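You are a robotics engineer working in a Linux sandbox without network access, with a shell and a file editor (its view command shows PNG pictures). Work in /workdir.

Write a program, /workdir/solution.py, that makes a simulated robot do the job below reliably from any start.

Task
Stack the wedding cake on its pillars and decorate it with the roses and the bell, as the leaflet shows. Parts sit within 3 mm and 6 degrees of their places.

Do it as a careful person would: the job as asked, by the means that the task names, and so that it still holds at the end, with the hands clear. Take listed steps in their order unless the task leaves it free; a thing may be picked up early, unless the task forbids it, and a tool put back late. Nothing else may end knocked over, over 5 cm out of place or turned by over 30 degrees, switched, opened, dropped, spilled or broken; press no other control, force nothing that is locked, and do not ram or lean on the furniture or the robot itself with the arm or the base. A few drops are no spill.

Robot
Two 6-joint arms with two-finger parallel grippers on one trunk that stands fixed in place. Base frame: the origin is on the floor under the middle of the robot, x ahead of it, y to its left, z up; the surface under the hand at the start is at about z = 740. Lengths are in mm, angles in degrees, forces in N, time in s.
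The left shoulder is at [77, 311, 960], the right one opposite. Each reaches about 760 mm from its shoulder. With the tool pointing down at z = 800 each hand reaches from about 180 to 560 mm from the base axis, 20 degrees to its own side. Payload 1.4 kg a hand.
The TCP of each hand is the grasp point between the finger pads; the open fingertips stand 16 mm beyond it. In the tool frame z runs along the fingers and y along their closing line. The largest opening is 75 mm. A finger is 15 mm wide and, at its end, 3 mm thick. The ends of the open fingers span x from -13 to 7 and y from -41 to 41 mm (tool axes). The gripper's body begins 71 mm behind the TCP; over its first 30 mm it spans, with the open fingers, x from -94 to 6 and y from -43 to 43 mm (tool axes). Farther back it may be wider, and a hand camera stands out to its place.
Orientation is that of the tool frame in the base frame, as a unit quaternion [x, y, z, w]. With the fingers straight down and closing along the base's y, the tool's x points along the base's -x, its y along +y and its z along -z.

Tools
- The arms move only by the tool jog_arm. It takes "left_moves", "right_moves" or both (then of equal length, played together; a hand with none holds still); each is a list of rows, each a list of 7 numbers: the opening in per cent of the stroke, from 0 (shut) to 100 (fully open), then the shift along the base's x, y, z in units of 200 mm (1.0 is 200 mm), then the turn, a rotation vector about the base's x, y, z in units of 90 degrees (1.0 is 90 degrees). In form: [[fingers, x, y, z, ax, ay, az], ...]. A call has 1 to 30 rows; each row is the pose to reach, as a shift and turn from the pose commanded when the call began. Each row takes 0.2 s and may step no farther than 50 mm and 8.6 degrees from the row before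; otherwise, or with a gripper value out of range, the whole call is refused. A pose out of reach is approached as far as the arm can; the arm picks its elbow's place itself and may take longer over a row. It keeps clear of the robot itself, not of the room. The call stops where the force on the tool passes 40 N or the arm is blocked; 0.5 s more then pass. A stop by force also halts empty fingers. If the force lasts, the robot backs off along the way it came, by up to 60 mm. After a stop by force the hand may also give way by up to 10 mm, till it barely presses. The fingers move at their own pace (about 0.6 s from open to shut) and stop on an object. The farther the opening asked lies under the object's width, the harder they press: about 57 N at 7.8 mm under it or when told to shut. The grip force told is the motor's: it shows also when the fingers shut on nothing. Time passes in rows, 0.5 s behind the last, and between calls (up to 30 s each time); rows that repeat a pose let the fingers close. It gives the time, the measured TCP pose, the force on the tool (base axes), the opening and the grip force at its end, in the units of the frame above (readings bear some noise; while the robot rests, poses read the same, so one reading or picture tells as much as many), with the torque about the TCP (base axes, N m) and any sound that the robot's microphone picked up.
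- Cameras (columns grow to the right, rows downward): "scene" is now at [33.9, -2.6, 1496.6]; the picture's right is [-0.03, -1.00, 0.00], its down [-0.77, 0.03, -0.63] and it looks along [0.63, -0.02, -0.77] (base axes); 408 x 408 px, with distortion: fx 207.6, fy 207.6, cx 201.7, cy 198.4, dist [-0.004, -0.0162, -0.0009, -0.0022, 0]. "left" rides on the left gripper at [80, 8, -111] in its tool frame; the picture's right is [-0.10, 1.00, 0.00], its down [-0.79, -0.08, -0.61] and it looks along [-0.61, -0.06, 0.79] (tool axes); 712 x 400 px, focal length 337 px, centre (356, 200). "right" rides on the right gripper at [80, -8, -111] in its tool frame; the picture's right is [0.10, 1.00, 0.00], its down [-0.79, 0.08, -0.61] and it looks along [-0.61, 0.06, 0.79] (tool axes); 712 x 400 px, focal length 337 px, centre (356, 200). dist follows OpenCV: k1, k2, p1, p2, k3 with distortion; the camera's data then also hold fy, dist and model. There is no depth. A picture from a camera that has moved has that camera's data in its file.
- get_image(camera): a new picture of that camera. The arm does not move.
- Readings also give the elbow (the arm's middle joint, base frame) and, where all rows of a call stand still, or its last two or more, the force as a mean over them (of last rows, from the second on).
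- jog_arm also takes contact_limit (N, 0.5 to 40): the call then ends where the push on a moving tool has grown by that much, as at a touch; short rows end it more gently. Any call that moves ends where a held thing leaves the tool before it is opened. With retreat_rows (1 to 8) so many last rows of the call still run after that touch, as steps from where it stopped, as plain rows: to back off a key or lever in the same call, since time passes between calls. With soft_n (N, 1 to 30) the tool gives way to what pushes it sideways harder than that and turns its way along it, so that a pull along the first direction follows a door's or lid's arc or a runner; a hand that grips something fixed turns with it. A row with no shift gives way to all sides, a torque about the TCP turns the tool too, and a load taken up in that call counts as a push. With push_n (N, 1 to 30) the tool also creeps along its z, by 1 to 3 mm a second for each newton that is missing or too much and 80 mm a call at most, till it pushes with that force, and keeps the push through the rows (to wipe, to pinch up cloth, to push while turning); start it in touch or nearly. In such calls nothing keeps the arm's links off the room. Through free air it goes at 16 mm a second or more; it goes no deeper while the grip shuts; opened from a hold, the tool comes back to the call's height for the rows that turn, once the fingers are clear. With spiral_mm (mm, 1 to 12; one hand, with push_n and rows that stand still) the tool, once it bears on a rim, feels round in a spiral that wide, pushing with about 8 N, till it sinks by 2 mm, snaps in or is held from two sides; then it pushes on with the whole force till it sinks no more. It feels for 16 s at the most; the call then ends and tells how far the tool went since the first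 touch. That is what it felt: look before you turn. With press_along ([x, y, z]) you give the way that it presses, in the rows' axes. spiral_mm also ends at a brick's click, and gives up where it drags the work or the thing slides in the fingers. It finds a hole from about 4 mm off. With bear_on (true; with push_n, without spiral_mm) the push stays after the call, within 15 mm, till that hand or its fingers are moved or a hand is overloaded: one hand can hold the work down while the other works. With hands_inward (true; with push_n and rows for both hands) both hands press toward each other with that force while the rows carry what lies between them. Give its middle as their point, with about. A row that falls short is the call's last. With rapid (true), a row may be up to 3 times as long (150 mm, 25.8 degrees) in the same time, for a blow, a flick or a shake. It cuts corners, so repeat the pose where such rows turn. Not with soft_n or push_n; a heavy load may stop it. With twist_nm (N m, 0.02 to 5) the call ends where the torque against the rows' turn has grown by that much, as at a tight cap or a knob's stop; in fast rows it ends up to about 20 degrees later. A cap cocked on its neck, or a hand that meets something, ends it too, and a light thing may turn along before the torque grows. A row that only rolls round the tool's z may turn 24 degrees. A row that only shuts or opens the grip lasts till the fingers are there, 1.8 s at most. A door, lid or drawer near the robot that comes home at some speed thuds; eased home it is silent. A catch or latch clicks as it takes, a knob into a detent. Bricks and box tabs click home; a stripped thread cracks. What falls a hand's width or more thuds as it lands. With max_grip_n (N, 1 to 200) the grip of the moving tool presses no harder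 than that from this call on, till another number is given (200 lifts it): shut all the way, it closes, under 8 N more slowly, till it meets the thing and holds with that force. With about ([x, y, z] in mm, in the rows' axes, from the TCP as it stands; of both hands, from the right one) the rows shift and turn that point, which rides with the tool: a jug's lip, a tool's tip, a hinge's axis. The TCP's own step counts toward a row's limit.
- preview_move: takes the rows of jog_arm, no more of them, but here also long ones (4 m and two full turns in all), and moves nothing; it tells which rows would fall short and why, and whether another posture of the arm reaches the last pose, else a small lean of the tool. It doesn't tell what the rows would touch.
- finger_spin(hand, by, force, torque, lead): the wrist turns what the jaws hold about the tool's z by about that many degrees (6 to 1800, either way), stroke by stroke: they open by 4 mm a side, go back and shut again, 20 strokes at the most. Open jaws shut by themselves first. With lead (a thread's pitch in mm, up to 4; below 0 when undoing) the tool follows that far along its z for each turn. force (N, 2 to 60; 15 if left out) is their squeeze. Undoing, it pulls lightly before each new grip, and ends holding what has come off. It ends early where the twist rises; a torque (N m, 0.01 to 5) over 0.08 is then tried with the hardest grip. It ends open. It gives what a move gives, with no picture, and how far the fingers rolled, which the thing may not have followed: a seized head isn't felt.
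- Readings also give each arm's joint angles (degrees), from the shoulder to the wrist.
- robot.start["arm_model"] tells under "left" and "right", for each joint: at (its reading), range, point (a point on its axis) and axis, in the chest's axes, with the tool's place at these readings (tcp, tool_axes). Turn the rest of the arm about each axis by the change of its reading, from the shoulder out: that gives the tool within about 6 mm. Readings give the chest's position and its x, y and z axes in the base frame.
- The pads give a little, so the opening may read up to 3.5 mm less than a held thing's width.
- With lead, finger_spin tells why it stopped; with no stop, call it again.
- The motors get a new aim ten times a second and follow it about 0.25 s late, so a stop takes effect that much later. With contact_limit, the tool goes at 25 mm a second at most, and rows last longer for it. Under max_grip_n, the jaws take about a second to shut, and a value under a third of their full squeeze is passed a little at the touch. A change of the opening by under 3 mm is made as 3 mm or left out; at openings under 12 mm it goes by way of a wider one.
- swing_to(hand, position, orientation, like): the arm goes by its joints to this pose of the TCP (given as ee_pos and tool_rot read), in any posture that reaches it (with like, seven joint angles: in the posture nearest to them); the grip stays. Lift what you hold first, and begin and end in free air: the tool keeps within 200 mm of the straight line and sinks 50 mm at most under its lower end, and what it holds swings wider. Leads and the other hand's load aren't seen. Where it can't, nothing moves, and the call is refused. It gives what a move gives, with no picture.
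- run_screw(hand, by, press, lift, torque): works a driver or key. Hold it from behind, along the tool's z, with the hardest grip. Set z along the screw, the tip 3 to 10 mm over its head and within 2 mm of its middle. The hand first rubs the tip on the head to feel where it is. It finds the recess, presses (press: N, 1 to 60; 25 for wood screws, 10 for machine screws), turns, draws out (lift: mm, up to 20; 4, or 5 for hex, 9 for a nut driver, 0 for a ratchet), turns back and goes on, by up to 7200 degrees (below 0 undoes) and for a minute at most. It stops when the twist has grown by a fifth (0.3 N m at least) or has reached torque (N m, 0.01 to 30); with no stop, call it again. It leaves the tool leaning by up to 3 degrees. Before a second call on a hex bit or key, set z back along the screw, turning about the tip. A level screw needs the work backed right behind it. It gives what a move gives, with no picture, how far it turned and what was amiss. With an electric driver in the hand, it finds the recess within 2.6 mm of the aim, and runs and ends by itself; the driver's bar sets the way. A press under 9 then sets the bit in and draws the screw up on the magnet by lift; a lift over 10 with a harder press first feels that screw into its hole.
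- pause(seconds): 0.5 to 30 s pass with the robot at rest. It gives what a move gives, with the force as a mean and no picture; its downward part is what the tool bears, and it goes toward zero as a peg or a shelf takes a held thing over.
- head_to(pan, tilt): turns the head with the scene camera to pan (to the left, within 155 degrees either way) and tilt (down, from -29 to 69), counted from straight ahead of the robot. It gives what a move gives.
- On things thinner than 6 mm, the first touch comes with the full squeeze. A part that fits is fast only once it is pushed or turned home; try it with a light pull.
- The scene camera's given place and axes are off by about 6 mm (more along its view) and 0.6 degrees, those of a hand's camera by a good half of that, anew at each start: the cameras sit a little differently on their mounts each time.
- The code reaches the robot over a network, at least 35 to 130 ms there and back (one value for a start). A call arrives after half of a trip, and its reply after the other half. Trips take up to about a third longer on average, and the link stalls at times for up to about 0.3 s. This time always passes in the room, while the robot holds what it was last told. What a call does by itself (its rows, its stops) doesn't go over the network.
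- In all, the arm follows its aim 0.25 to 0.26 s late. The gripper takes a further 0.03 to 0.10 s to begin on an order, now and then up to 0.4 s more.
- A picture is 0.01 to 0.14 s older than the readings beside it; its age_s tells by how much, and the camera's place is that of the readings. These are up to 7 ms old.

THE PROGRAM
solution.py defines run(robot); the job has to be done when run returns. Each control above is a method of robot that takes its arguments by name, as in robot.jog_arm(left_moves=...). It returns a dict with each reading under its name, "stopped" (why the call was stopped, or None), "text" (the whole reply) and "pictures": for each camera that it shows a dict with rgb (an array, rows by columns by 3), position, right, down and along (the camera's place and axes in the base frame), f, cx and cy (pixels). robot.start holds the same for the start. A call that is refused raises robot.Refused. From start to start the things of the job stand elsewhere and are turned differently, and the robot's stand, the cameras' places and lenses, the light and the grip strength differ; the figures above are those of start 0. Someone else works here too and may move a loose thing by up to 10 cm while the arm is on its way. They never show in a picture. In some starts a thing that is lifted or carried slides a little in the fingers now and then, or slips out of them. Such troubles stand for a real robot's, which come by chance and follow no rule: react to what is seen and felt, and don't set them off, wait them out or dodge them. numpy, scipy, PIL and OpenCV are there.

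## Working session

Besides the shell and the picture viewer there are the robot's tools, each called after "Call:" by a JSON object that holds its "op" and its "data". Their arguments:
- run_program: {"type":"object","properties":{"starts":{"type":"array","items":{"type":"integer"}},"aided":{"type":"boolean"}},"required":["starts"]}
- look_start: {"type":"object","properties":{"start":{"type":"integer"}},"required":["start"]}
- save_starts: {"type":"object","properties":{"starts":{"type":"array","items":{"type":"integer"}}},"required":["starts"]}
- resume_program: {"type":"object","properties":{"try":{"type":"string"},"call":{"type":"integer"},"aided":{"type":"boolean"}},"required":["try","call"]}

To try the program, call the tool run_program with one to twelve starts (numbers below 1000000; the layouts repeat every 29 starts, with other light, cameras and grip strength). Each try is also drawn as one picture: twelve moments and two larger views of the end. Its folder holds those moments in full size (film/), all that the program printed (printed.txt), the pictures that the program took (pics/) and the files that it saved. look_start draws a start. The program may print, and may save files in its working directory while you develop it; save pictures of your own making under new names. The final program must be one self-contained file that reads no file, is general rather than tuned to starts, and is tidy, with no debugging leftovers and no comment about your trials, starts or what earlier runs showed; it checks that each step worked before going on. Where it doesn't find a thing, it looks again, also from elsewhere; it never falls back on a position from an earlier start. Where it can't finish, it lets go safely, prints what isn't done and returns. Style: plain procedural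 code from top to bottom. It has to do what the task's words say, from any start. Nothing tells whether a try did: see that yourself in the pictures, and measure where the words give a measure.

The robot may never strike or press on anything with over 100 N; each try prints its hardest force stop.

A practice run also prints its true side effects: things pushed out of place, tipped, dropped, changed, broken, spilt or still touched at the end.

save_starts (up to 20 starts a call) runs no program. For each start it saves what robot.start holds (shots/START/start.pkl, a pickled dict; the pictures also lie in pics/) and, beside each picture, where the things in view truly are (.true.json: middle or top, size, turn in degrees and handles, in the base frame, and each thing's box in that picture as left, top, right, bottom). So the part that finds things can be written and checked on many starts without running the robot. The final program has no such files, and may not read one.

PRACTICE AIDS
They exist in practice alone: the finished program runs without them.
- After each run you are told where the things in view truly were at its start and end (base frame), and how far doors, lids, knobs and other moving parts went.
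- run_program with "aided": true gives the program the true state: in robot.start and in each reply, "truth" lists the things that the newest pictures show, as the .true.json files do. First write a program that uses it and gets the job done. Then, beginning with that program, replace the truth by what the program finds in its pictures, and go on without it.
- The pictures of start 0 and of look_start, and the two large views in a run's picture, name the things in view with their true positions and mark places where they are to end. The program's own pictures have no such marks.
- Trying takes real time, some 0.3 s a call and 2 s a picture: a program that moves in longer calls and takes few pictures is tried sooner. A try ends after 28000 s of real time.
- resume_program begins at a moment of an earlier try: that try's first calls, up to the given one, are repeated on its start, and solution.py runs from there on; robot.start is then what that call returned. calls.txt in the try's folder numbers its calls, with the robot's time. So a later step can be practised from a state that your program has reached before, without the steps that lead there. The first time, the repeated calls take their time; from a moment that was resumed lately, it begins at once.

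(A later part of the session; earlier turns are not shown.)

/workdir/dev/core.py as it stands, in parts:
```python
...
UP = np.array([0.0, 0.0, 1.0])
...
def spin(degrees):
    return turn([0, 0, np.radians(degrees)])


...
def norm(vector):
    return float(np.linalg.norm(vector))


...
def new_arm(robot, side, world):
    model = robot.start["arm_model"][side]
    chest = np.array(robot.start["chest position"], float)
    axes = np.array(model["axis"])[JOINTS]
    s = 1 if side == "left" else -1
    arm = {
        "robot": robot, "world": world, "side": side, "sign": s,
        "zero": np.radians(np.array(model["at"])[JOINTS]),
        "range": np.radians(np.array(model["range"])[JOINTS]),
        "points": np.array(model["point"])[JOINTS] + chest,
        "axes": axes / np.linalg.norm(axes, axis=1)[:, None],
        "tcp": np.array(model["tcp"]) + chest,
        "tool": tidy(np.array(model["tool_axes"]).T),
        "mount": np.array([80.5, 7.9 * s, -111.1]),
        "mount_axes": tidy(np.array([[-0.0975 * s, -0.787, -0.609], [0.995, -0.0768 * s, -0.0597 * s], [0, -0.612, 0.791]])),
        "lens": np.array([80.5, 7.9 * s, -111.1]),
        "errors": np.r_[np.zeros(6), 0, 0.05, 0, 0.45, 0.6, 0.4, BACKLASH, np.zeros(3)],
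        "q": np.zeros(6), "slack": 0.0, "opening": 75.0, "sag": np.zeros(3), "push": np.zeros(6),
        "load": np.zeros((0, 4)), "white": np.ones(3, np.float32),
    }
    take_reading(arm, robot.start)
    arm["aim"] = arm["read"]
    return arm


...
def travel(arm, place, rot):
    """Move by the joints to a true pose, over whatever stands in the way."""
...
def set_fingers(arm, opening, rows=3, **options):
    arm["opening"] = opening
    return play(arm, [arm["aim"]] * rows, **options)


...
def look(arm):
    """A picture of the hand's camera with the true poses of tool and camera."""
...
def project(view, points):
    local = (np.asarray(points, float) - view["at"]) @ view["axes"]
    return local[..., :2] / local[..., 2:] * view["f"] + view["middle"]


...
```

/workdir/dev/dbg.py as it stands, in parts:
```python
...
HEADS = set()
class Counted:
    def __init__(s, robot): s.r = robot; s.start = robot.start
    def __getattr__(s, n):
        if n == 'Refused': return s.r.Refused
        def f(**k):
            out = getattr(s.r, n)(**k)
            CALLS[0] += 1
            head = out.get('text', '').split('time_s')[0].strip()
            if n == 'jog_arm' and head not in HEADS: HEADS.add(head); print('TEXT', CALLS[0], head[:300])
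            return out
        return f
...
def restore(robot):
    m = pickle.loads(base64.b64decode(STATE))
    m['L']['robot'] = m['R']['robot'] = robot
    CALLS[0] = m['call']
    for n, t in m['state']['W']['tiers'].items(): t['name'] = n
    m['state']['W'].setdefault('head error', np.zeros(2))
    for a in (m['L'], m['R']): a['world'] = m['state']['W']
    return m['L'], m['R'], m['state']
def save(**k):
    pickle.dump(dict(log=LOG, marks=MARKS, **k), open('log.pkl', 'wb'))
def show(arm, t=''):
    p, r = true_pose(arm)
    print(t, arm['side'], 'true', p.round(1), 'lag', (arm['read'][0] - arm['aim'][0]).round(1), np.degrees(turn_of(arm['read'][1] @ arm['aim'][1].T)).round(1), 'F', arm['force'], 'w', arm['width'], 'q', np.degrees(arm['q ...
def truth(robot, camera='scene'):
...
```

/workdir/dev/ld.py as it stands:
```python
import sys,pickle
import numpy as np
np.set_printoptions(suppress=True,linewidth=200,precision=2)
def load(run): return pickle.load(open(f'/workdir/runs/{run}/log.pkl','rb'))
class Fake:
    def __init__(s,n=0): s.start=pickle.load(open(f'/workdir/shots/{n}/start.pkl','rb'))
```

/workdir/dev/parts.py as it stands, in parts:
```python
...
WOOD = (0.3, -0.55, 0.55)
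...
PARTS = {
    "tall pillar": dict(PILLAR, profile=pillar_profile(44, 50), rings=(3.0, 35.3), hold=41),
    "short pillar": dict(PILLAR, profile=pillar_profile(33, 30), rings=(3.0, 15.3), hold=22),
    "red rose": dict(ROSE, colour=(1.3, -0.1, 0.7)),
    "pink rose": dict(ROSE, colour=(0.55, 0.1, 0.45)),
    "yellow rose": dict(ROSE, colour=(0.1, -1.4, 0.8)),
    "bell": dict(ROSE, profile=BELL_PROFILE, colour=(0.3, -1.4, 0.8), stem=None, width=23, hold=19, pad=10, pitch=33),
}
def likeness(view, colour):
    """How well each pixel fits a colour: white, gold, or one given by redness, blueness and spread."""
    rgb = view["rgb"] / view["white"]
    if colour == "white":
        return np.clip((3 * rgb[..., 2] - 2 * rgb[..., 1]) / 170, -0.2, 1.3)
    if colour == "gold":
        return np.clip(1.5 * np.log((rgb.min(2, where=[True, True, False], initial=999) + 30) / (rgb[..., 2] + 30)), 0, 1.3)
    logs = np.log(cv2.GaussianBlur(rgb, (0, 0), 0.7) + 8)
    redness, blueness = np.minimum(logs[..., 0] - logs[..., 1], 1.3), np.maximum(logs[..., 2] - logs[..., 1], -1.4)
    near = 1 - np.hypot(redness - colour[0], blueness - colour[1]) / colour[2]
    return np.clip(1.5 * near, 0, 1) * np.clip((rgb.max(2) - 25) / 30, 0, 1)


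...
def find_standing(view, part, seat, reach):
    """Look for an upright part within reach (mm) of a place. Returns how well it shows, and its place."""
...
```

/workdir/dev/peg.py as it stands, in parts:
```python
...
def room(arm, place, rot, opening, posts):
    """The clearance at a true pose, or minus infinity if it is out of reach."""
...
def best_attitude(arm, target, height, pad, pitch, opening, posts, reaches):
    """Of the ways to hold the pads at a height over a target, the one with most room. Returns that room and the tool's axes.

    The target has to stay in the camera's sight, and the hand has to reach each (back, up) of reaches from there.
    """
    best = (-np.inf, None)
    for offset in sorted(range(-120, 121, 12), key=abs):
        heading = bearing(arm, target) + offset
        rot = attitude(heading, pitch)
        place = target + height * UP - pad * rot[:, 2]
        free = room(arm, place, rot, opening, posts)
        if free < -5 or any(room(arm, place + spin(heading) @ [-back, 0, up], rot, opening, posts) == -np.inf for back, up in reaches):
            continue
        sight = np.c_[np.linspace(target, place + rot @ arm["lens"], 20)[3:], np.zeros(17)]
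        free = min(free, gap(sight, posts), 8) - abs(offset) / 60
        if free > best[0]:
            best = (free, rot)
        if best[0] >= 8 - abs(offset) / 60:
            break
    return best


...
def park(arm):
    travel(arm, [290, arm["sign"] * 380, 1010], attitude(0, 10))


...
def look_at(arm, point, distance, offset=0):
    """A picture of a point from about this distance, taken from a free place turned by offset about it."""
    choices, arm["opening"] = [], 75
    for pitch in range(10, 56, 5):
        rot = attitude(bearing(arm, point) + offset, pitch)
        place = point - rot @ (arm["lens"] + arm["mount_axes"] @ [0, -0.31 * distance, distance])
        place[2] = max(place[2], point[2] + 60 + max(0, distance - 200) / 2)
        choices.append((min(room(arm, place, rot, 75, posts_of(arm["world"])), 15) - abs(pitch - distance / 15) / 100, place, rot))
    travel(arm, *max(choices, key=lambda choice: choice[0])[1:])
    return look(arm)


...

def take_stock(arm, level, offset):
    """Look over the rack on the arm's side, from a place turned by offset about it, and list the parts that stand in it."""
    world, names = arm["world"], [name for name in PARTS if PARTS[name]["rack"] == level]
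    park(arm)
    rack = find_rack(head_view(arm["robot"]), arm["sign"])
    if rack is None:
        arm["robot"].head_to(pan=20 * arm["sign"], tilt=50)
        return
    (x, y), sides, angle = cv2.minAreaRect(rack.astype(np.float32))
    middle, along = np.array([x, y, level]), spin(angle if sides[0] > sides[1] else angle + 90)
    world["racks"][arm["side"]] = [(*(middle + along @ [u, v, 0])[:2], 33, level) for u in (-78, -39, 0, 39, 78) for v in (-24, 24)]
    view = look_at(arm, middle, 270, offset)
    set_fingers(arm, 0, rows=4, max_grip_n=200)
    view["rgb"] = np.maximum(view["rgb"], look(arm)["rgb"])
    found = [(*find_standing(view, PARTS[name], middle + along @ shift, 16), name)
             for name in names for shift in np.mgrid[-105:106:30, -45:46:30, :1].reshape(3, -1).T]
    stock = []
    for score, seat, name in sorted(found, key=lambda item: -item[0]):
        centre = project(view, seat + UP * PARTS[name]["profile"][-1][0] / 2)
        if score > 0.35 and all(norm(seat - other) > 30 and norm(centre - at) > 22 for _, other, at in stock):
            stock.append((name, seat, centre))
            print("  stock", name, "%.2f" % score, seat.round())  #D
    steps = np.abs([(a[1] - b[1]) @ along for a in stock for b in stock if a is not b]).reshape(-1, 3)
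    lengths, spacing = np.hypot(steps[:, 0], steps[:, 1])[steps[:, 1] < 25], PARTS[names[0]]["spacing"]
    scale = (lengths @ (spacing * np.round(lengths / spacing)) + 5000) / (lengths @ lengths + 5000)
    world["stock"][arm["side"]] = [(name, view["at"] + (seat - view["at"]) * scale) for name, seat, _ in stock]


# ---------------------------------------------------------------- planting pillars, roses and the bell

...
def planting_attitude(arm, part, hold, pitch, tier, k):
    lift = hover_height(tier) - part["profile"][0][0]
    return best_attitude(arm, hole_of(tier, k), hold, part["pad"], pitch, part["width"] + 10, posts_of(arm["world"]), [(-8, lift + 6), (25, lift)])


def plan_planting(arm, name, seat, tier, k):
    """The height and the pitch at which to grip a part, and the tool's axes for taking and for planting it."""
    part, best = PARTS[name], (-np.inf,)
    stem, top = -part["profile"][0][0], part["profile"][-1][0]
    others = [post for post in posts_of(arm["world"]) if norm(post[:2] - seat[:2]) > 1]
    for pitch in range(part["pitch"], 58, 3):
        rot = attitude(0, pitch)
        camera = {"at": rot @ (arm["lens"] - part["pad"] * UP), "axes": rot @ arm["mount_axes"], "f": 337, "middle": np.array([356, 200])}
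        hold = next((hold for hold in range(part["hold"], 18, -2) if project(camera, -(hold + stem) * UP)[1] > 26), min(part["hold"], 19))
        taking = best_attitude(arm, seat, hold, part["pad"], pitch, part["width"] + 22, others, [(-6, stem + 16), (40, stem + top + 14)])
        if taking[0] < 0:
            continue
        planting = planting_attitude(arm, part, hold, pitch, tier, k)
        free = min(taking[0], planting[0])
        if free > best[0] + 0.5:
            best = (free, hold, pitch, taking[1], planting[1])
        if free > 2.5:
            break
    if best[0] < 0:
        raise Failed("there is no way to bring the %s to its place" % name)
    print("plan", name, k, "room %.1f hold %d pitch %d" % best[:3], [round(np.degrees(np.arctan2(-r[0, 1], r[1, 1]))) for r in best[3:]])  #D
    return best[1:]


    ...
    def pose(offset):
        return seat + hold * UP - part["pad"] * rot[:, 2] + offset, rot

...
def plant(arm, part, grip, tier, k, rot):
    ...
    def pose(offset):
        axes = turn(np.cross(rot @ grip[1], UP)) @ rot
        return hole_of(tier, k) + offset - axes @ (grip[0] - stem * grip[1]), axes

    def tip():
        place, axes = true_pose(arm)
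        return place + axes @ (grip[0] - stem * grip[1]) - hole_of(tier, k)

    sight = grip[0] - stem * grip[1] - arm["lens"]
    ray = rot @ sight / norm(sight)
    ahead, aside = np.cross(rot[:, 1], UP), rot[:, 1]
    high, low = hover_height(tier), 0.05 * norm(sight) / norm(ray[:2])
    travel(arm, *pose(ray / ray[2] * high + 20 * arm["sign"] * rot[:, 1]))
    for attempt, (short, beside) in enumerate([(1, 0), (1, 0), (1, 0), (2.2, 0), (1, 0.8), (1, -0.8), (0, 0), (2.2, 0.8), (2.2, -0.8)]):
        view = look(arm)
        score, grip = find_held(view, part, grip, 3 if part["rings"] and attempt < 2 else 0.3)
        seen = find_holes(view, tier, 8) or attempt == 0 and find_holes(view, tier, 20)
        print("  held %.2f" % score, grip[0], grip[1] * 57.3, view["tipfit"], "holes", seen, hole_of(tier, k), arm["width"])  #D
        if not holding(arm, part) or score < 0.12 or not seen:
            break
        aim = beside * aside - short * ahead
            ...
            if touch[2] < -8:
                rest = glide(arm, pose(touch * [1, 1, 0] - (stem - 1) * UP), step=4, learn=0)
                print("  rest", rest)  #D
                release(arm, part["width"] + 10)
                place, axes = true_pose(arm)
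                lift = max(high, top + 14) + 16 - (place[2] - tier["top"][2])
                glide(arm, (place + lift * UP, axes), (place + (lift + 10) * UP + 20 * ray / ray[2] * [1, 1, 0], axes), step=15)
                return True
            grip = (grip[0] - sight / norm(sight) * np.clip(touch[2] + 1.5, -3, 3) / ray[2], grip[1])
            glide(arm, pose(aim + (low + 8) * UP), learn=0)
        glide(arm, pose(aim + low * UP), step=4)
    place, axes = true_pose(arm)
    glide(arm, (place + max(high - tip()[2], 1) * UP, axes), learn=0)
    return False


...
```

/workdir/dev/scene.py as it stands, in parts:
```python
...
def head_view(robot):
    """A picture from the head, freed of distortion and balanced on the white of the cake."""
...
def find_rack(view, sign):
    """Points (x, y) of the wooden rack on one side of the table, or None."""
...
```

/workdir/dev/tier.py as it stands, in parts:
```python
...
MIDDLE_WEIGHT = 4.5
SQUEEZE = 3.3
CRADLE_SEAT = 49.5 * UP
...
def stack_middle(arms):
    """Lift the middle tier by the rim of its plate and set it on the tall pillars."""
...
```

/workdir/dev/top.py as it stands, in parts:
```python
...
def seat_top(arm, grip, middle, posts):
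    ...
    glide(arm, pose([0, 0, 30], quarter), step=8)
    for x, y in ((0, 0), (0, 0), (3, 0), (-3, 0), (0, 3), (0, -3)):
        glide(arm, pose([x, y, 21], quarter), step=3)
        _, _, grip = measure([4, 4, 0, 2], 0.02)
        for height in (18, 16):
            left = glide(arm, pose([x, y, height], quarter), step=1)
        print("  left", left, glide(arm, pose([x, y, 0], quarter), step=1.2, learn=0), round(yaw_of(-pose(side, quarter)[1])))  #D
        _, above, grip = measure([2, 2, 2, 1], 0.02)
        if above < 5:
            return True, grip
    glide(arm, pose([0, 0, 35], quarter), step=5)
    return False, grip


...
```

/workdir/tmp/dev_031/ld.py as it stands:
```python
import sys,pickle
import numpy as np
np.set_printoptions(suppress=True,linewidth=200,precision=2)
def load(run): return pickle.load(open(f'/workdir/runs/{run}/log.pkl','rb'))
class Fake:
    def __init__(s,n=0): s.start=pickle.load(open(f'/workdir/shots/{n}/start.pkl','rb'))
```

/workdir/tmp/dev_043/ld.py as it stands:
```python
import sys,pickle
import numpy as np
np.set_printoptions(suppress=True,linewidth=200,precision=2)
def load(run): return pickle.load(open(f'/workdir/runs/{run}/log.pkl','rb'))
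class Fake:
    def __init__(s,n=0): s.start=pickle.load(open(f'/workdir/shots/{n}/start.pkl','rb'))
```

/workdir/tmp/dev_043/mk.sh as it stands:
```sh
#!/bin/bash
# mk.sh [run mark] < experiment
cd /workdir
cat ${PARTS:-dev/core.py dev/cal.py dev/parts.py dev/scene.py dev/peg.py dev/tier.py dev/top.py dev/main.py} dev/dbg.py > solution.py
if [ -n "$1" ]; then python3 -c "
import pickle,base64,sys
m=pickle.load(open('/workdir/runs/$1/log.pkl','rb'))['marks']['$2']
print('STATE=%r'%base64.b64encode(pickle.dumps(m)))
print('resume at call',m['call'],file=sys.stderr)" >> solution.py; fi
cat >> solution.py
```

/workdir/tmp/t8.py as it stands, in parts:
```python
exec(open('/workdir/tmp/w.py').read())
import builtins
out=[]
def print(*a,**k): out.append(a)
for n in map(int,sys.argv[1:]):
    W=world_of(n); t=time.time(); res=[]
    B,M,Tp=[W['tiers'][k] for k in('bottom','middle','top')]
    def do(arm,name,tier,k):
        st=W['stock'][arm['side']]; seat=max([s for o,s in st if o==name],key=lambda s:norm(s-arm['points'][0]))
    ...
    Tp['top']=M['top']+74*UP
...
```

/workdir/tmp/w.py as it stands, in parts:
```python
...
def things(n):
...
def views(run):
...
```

View /workdir/tmp/m.png

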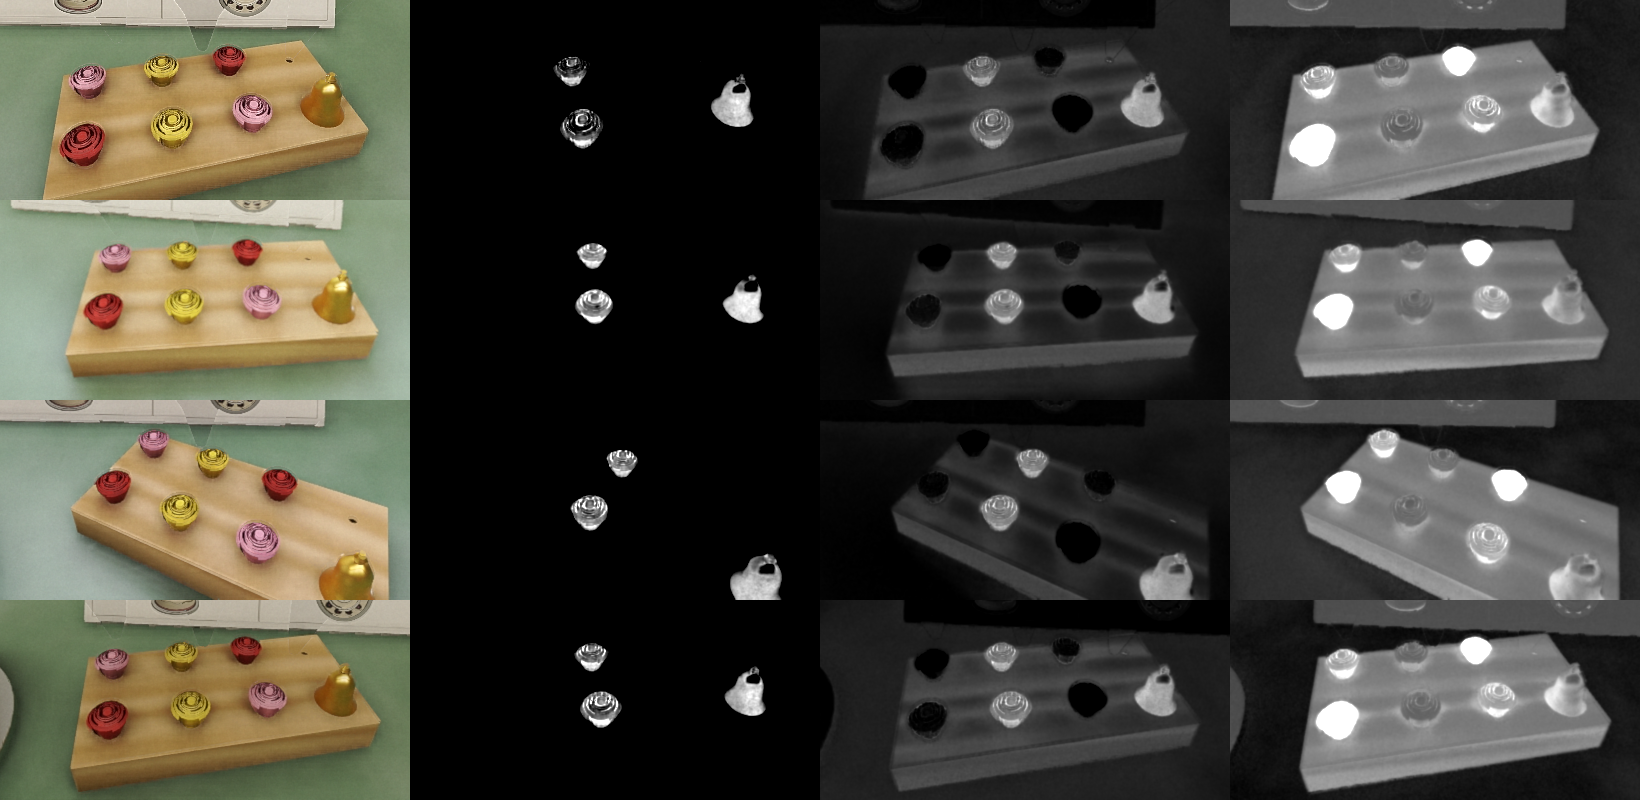

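```bash
cd /workdir; cat > tmp/t12.py <<'E'
exec(open('/workdir/tmp/w.py').read())
for run in ('044_start10','044_start9','044_start3','044_start1','031_start0','031_start2','031_start1'):
    V=views(run); I=[i for i,v in enumerate(V) if v['tag']=='take_stock' and v['side']=='right']
    if not I: continue
    v=V[I[0]-(run[1]=='4')]
    rgb=v['rgb']/v['white']; logs=np.log(cv2.GaussianBlur(rgb,(0,0),1)+8); r,b=logs[...,0]-logs[...,1],logs[...,2]-logs[...,1]
    wood=likeness(v,WOOD)>0.5; out=['%s wood %.2f %.2f'%(run,np.median(r[wood]),np.median(b[wood]))]
    for name in ('yellow rose','pink rose','red rose','bell'):
        m=cv2.blur(likeness(v,PARTS[name]['colour'])*(np.arange(400)[:,None]<200),(17,17))
        if name=='yellow rose': m=m*(cv2.blur(r,(17,17))<np.median(r[wood])-.03)
        if name=='bell': m=m*(cv2.blur(r,(17,17))>np.median(r[wood])-.03)
        y,x=np.unravel_index(m.argmax(),m.shape); w=np.s_[y-9:y+10,x-11:x+12]
        out.append('%s %s %s'%(name[:4],np.percentile(r[w],[15,50,85]),np.percentile(b[w],[15,50,85])))
    print(' | '.join(out))
E
python3 tmp/t12.py
```

```text
044_start10 wood 0.17 -0.41 | yell [0.09 0.12 0.22] [-1.23 -0.91 -0.74] | pink [0.32 0.48 0.64] [-0.08  0.09  0.14] | red  [0.95 1.11 1.25] [-0.26 -0.06 -0.01] | bell [0.23 0.37 0.48] [-1.27 -1.15 -1.1 ]
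044_start9 wood 0.16 -0.36 | yell [0.09 0.13 0.16] [-1.28 -1.08 -0.94] | pink [0.29 0.37 0.46] [0.1  0.13 0.15] | red  [1.03 1.17 1.28] [-0.23 -0.11 -0.08] | bell [0.21 0.3  0.42] [-1.26 -1.16 -1.12]
044_start3 wood 0.16 -0.30 | yell [0.08 0.13 0.17] [-1.21 -1.02 -0.69] | pink [0.39 0.46 0.65] [-0.06  0.16  0.21] | red  [1.14 1.23 1.4 ] [-0.16 -0.05 -0.02] | bell [0.3  0.39 0.47] [-1.21 -1.16 -1.08]
044_start1 wood 0.18 -0.44 | yell [0.1  0.13 0.17] [-1.27 -1.03 -0.88] | pink [0.38 0.47 0.61] [-0.    0.14  0.16] | red  [1.   1.15 1.28] [-0.24 -0.08 -0.04] | bell [0.21 0.35 0.52] [-1.25 -1.13 -1.08]
031_start0 wood 0.15 -0.32 | yell [0.09 0.11 0.19] [-1.22 -0.99 -0.84] | pink [0.3  0.38 0.46] [0.02 0.12 0.14] | red  [1.09 1.2  1.35] [-0.26 -0.1  -0.07] | bell [0.2  0.24 0.3 ] [-1.24 -1.2  -1.18]
031_start2 wood 0.17 -0.47 | yell [0.09 0.13 0.18] [-1.34 -1.12 -0.92] | pink [0.3  0.39 0.47] [-0.    0.11  0.12] | red  [1.04 1.15 1.27] [-0.26 -0.13 -0.09] | bell [0.2  0.25 0.29] [-1.26 -1.22 -1.19]
031_start1 wood 0.17 -0.44 | yell [0.1  0.15 0.2 ] [-1.22 -1.06 -0.88] | pink [0.34 0.46 0.6 ] [-0.01  0.14  0.16] | red  [1.04 1.16 1.29] [-0.21 -0.07 -0.05] | bell [0.27 0.41 0.52] [-1.3  -1.13 -1.07]
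```

```bash
cd /workdir; cat > tmp/ed.py <<'E'
def sub(f,a,b,n=1):
    f='/workdir/dev/'+f; s=open(f).read(); assert s.count(a)>=1,(f,a); assert n!=1 or s.count(a)==1,(f,a,s.count(a)); open(f,'w').write(s.replace(a,b))
def cut(f,a,b,new):
    f='/workdir/dev/'+f; s=open(f).read(); i=s.index(a); j=s.index(b,i+1) if b else len(s); open(f,'w').write(s[:i]+new+s[j:])
E
python3 - <<'E'
exec(open('/workdir/tmp/ed.py').read())
sub('parts.py','logs[..., 1], -1.4)','logs[..., 1], -1.15)')
sub('parts.py','(0.1, -1.4, 0.8)','(0.12, -1.15, 0.6)')
sub('parts.py','(0.3, -1.4, 0.8)','(0.3, -1.15, 0.6)')
sub('peg.py','-0.31 * distance','-0.27 * distance')
cut('peg.py','def take_stock(','# ---------------------------------------------------------------- planting','''def find_stock(view, level, middle, along):
    """The parts, each with its seat, that stand in the rack with this level, middle and axes."""
    names = [name for name in PARTS if PARTS[name]["rack"] == level]
    found = [(*find_standing(view, PARTS[name], middle + along @ shift, 16), name)
             for name in names for shift in np.mgrid[-105:106:30, -45:46:30, :1].reshape(3, -1).T]
    stock = []
    for score, seat, name in sorted(found, key=lambda item: -item[0]):
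        centre = project(view, seat + UP * PARTS[name]["profile"][-1][0] / 2)
        if score > 0.35 and all(norm(seat - other) > 30 and norm(centre - at) > 22 for _, other, at in stock):
            stock.append((name, seat, centre))
            print("  stock", name, "%.2f" % score, seat.round())  #D
    steps = np.abs([(a[1] - b[1]) @ along for a in stock for b in stock if a is not b]).reshape(-1, 3)
    lengths, spacing = np.hypot(steps[:, 0], steps[:, 1])[steps[:, 1] < 25], PARTS[names[0]]["spacing"]
    scale = (lengths @ (spacing * np.round(lengths / spacing)) + 5000) / (lengths @ lengths + 5000)
    return [(name, view["at"] + (seat - view["at"]) * scale) for name, seat, _ in stock]


def take_stock(arm, level, offset):
    """Look over the rack on the arm's side, from a place turned by offset about it, and list the parts that stand in it."""
    park(arm)
    rack = find_rack(head_view(arm["robot"]), arm["sign"])
    if rack is None:
        arm["robot"].head_to(pan=20 * arm["sign"] + offset / 2, tilt=50)
        return
    (x, y), sides, angle = cv2.minAreaRect(rack.astype(np.float32))
    middle, along = np.array([x, y, level]), spin(angle if sides[0] > sides[1] else angle + 90)
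    arm["world"]["racks"][arm["side"]] = [(*(middle + along @ [u, v, 0])[:2], 33, level) for u in (-78, -39, 0, 39, 78) for v in (-24, 24)]
    view = look_at(arm, middle, 270, offset)
    set_fingers(arm, 0, rows=4, max_grip_n=200)
    view["rgb"] = np.maximum(view["rgb"], look(arm)["rgb"])
    arm["world"]["stock"][arm["side"]] = find_stock(view, level, middle, along)


''')
# reach margin
sub('peg.py','''        if free < -5 or any(room(arm, place + spin(heading) @ [-back, 0, up], rot, opening, posts) == -np.inf for back, up in reaches):''',
'''        farther = place + spin(heading - offset) @ [14, 0, 0]
        if free < -5 or any(room(arm, farther + spin(heading) @ [-back, 0, up], rot, opening, posts) == -np.inf for back, up in reaches):''')
sub('peg.py','[(-6, stem + 16), (40, stem + top + 14)]','[(0, stem + 16), (0, top + 14), (40, stem + top + 14)]')
sub('peg.py','[(-8, lift + 6), (25, lift)]','[(0, lift + 6), (25, lift)]')
# learned depth
sub('core.py','"push": np.zeros(6),\n','"push": np.zeros(6), "depth": 0.0,\n')
sub('peg.py','''    travel(arm, *pose(ray / ray[2] * high + 20''','''    grip = (grip[0] - sight / norm(sight) * arm["depth"] / ray[2], grip[1])
    travel(arm, *pose(ray / ray[2] * high + 20''')
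sub('peg.py','''            grip = (grip[0] - sight / norm(sight) * np.clip(touch[2] + 1.5, -3, 3) / ray[2], grip[1])
''','''            deeper = np.clip(touch[2] + 1.5, -3, 3)
            grip = (grip[0] - sight / norm(sight) * deeper / ray[2], grip[1])
            arm["depth"] = np.clip(arm["depth"] + 0.7 * deeper, -4, 4)
''')
sub('tier.py','SQUEEZE = 3.3','SQUEEZE = 2.4')
sub('dbg.py',"class Counted:","""import builtins
_out = []
def print(*a, **k):
    _out.append(' '.join(str(x) for x in a))
    if a and str(a[0]).startswith(('Stopped', 'STOP', '>')): builtins.print(*a)
class Counted:""")
sub('dbg.py',"def save(**k):\n","def save(**k):\n    open('dbg.txt', 'w').write('\\n'.join(_out) + '\\n')\n")
sub('dbg.py',"a['world'] = m['state']['W']","a['world'] = m['state']['W']; a.setdefault('depth', 0.0)")
E
cat > tmp/t13.py <<'E'
exec(open('/workdir/tmp/w.py').read())
import builtins
def print(*a): out.append('%s %s'%(a[1][:4],a[2]))
for run in sys.argv[1:]:
    n=int(run.split('start')[1])%29; V=views(run); I=[i for i,v in enumerate(V) if v['tag']=='take_stock' and v['side']=='right']
    if not I: continue
    v=dict(V[I[0]-(run[1]!='3')]); v['rgb']=np.maximum(v['rgb'],V[I[0]]['rgb'])
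    t=[t for t in things(n) if t['name']=='bell topper'][0]; A=spin(t['yaw']); mid=np.r_[t['centre'][:2],770]+spin(t['yaw']+90)@[30,90,0]
    out=[]; s=find_stock(v,770,mid,A); builtins.print(run,out,round(s[0][1][2],1))
E
python3 tmp/t13.py 044_start10 044_start9 044_start3 044_start1 031_start0 031_start2 031_start1
(python3 tmp/t8.py 4 5 6 9 > tmp/a.txt & python3 tmp/t8.py 10 13 17 18 > tmp/b.txt; wait); cat tmp/a.txt tmp/b.txt
dev/mk.sh 044_start3 roses <<'E'
SQUEEZE=1.6
def experiment(robot):
    L,R,S=restore(robot); W=S['W']
    stack_middle([L,R])
E
```

```text
044_start10 ['pink 0.77', 'bell 0.76', 'pink 0.69', 'red  0.66', 'red  0.65', 'yell 0.51', 'yell 0.50'] 770.4
044_start9 ['yell 0.83', 'red  0.75', 'yell 0.73', 'pink 0.68', 'red  0.65', 'pink 0.65', 'bell 0.53'] 770.1
044_start3 ['pink 0.85', 'yell 0.79', 'red  0.79', 'red  0.78', 'yell 0.75', 'pink 0.69', 'bell 0.35'] 769.1
044_start1 ['pink 0.81', 'red  0.80', 'pink 0.75', 'red  0.74', 'yell 0.74', 'yell 0.73', 'bell 0.62'] 771.5
031_start0 ['yell 0.90', 'yell 0.89', 'red  0.87', 'red  0.86', 'pink 0.79', 'bell 0.77', 'pink 0.75'] 767.8
031_start2 ['yell 0.88', 'yell 0.80', 'red  0.79', 'pink 0.79', 'bell 0.78', 'pink 0.78', 'red  0.77'] 767.4
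031_start1 ['yell 0.87', 'pink 0.84', 'red  0.84', 'red  0.82', 'pink 0.80', 'yell 0.78', 'bell 0.74'] 769.4
4 7.8/31/42 8.0/41/33 8.0/41/27 8.0/41/21 3.5/17/24 2.3/17/15 4.1/17/6 3.6/17/6 4.0/17/6 4.5/17/6 7.0/22/42 6.7/22/39 6.5/22/36 6.3/22/33 8.0/19/33 48
5 4.3/27/45 5.6/33/39 5.6/41/33 8.0/41/30 4.5/17/6 2.9/17/6 4.5/17/6 4.1/17/6 3.2/17/6 4.5/17/6 6.3/22/33 6.1/22/27 6.0/22/24 5.8/22/21 8.0/19/33 34
6 2.0/23/51 3.2/33/39 7.8/41/33 8.0/41/27 4.1/17/9 2.9/17/6 4.1/17/6 3.7/17/6 3.6/17/6 4.3/17/6 6.8/22/39 6.1/22/30 6.0/22/24 5.6/22/21 8.0/19/33 38
9 8.0/41/27 8.0/41/21 8.0/41/18 8.0/41/12 4.1/17/9 2.9/17/6 3.3/17/6 3.7/17/6 3.5/17/6 4.3/17/6 6.2/22/30 6.1/22/27 6.1/22/27 5.6/22/21 8.0/19/33 33
10 8.0/41/33 8.0/41/27 8.0/41/27 8.0/41/18 3.8/17/21 2.8/17/30 3.9/17/15 3.7/17/6 2.7/17/6 4.5/17/6 6.7/22/39 6.5/22/36 6.3/22/33 6.1/22/27 8.0/19/33 45
13 7.6/37/36 8.0/41/30 7.4/41/30 8.0/41/21 3.8/17/21 2.2/17/24 4.3/17/6 3.9/17/6 3.6/17/6 4.5/17/6 6.9/22/42 6.5/22/36 6.5/22/36 6.2/22/30 8.0/19/33 52
17 5.4/37/36 5.7/41/33 6.9/41/33 7.6/41/33 3.5/17/24 2.2/17/18 4.1/17/6 3.7/17/6 4.0/17/6 4.5/17/6 7.0/22/42 6.7/22/39 6.5/22/36 6.3/22/33 8.0/19/33 54
18 3.2/23/51 3.9/31/42 7.7/37/36 8.0/41/30 4.5/17/6 2.7/17/6 4.3/17/6 3.9/17/6 3.4/17/6 4.5/17/6 6.5/22/36 6.2/22/30 6.0/22/27 5.8/22/21 8.0/19/33 38resume at call 297
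```

Call:
{"op": "resume_program", "data": {"try": "044_start3", "call": 297}}

```text
start 3: the program ran to its end; ended at 666 s after 35 calls; force stops 0; side effects: none; picture: runs/045_start3/film.png
truly, at the start (base frame, mm): bottom tier middle [409.0, -49.0, 778.0], turned -83.0 degrees; middle tier middle [334.0, 208.0, 773.0], turned -83.0 degrees; top tier middle [331.0, -278.0, 768.0], turned -78.0 degrees; bell topper middle [463.0, -401.0, 778.0], turned -110.0 degrees; tall pillar middle [559.0, 290.0, 793.0], turned -97.0 degrees; short pillar middle [506.0, 296.0, 788.0], turned -97.0 degrees; tall pillar middle [552.0, 238.0, 793.0], turned -97.0 degrees; short pillar middle [499.0, 245.0, 788.0], turned -97.0 degrees; tall pillar middle [546.0, 186.0, 793.0], turned -97.0 degrees; short pillar middle [492.0, 193.0, 788.0], turned -97.0 degrees; tall pillar middle [539.0, 135.0, 793.0], turned -97.0 degrees; short pillar middle [486.0, 142.0, 788.0], turned -97.0 degrees; rose pick middle [484.0, -345.0, 770.0], turned -110.0 degrees; rose pick middle [540.0, -365.0, 770.0], turned -110.0 degrees; rose pick middle [505.0, -288.0, 770.0], turned -110.0 degrees; rose rack middle [522.0, -327.0, 755.0], turned -110.0 degrees
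truly, at the end (base frame, mm): bottom tier middle [409.0, -49.0, 778.0], turned -83.0 degrees; middle tier middle [410.0, -49.0, 888.0], turned -84.0 degrees; top tier middle [331.0, -278.0, 768.0], turned -78.0 degrees; bell topper middle [463.0, -401.0, 778.0], turned -110.0 degrees; tall pillar middle [381.0, -85.0, 820.0], turned -157.0 degrees; short pillar middle [506.0, 296.0, 788.0], turned -97.0 degrees; tall pillar middle [374.0, -20.0, 820.0], turned -128.0 degrees; short pillar middle [499.0, 245.0, 788.0], turned -97.0 degrees; tall pillar middle [438.0, -14.0, 820.0], turned -125.0 degrees; short pillar middle [492.0, 193.0, 788.0], turned -97.0 degrees; tall pillar middle [446.0, -78.0, 820.0], turned -126.0 degrees; short pillar middle [486.0, 142.0, 788.0], turned -97.0 degrees; rose pick middle [386.0, 27.0, 817.0], turned -61.0 degrees; rose pick middle [363.0, -115.0, 817.0], turned -48.0 degrees; rose pick middle [336.0, -81.0, 817.0], turned -103.0 degrees; rose pick middle [330.0, -36.0, 817.0], turned -58.0 degrees
```

```bash
cd /workdir; cat runs/045_start3/dbg.txt; cat > tmp/t14.py <<'E'
exec(open('/workdir/tmp/w.py').read())
for run in ('044_start10','044_start9','044_start3','044_start1'):
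    V=views(run)
    for i in [i for i,v in enumerate(V) if v['tag']=='take_stock']:
        a,b=V[i-1],V[i]
        print(run,a['side'],np.round(cv2.phaseCorrelate(a['rgb'][:140,200:520,1].astype(float),b['rgb'][:140,200:520,1].astype(float))[0],2),(a['at']-b['at']).round(2),a['rgb'][:140].mean().round(),b['rgb'][:140].mean().round())
E
python3 tmp/t14.py
```

```text
TEXT 298 
find middle [0, 1, 2, 3] [328.49 205.75 806.3 ] 6.1
find middle [0, 1, 2, 3] [328.38 205.84 806.14] 6.2
find middle [0, 1, 2, 3] [329.26 209.49 807.21] 6.1
find middle [0, 1, 2, 3] [328.05 207.69 807.24] 6.0
cradle (np.float64(7.0), array([-86.,  70.]), np.float64(0.07541909490479526), np.float64(10.0))
hover True [array([-0.06,  0.02, -0.02]), array([ 0.37, -1.  ,  0.95])] [array([328.33, 205.86, 806.12]), array([328.42, 206.69, 808.2 ])]
  bear [-1.5 -0.2 -0.5] [-0.5  0.4 -0.4] gap 8.0 lag [2, 5]
  bear [0.6 0.3 1.5] [ 0.6 -0.4  0.1] gap 8.8 lag [4, 5]
  bear [0.7 0.2 1.3] [ 1. -0.  0.] gap 2.6 lag [5, 5]
  bear [0.9 1.6 1.6] [0.5 0.1 0.8] gap 0.3 lag [14, 22]
  bear [1.9 1.3 2. ] [ 0.1 -0.1  0.5] gap -0.3 lag [14, 41]
  bear [ 3.2  0.9 -0.4] [ 0.8 -0.4  0.2] gap -0.2 lag [14, 45]
  bear [ 2.1 -0.2  1.8] [-0.6 -0.1  0.6] gap -0.6 lag [15, 38]
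  bear [-0.6 -2.5  1.4] [ 1.6 -0.5 -0.9] gap -0.5 lag [21, 23]
  rings 0.064 [ 0.58 -0.46 -1.51 -0.51]
  rings 0.078 [ 1.06  4.24 -0.35  0.1 ]
  bear [-0.4  0.6 -0.6] [-0.7  0.1  0.7] gap 1.2 lag [21, 23]
  bear [-0.   1.6  0. ] [-0.7  0.   0.2] gap 1.3 lag [22, 21]
  bear [ 0.1  0.7 -0.3] [-0.2 -0.1 -0.2] gap 1.3 lag [22, 21]
  bear [ 0.8 -0.1  0.6] [ 0.5  0.  -0.2] gap 1.3 lag [22, 21]
  bear [ 0.8 -0.5  2.9] [ 0.8 -0.1 -0.3] gap 1.2 lag [20, 21]
  bear [ 0.1 -0.5  1.8] [ 0.7  0.1 -0.1] gap 1.1 lag [13, 12]
  bear [-0.6 -0.5  0.8] [ 0.8  0.1 -0.3] gap 2.0 lag [5, 4]
  bear [-3.3 -0.4 -3.1] [-0.1  1.  -0.1] gap 11.3 lag [3, 2]
  bear [-2.4  0.2 -0.9] [-0.9  0.7  0.2] gap 12.4 lag [5, 2]
044_start10 left [0.24 0.66] [-0.21  0.2   0.28] 140.0 136.0
044_start10 right [0.01 1.87] [-0.26 -0.47  1.8 ] 113.0 124.0
044_start9 left [0.93 2.04] [-0.59  0.9   1.85] 158.0 144.0
044_start9 right [-0.29  2.63] [-0.23 -0.26  1.31] 154.0 154.0
044_start3 left [1.53 2.33] [0.5  0.89 2.51] 148.0 132.0
044_start3 right [-0.3   2.37] [ 0.6  -0.21  1.27] 142.0 152.0
044_start1 left [0.21 1.44] [-0.2   0.21 -0.07] 111.0 120.0
044_start1 right [-0.19  1.76] [0.19 0.01 2.01] 105.0 100.0
```

```bash
cd /workdir; python3 - <<'E'
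exec(open('/workdir/tmp/ed.py').read())
sub('tier.py','SQUEEZE = 2.4','SQUEEZE = 2.2')
sub('peg.py','def find_stock(view, level','def find_stock(views, level')
sub('peg.py','''    found = [(*find_standing(view, PARTS[name], middle + along @ shift, 16), name)
             for name in names for shift in np.mgrid[-105:106:30, -45:46:30, :1].reshape(3, -1).T]
    stock = []
''','''    found = [(*find_standing(view, PARTS[name], middle + along @ shift, 16), name)
             for view in views for name in names for shift in np.mgrid[-105:106:30, -45:46:30, :1].reshape(3, -1).T]
    view, stock = views[0], []
''')
sub('peg.py','''    view["rgb"] = np.maximum(view["rgb"], look(arm)["rgb"])
    arm["world"]["stock"][arm["side"]] = find_stock(view, level''','''    arm["world"]["stock"][arm["side"]] = find_stock([view, look(arm)], level''')
sub('top.py','if above < 5:','if above < 7:')
E
dev/mk.sh < /dev/null
```

```text
(no output)
```

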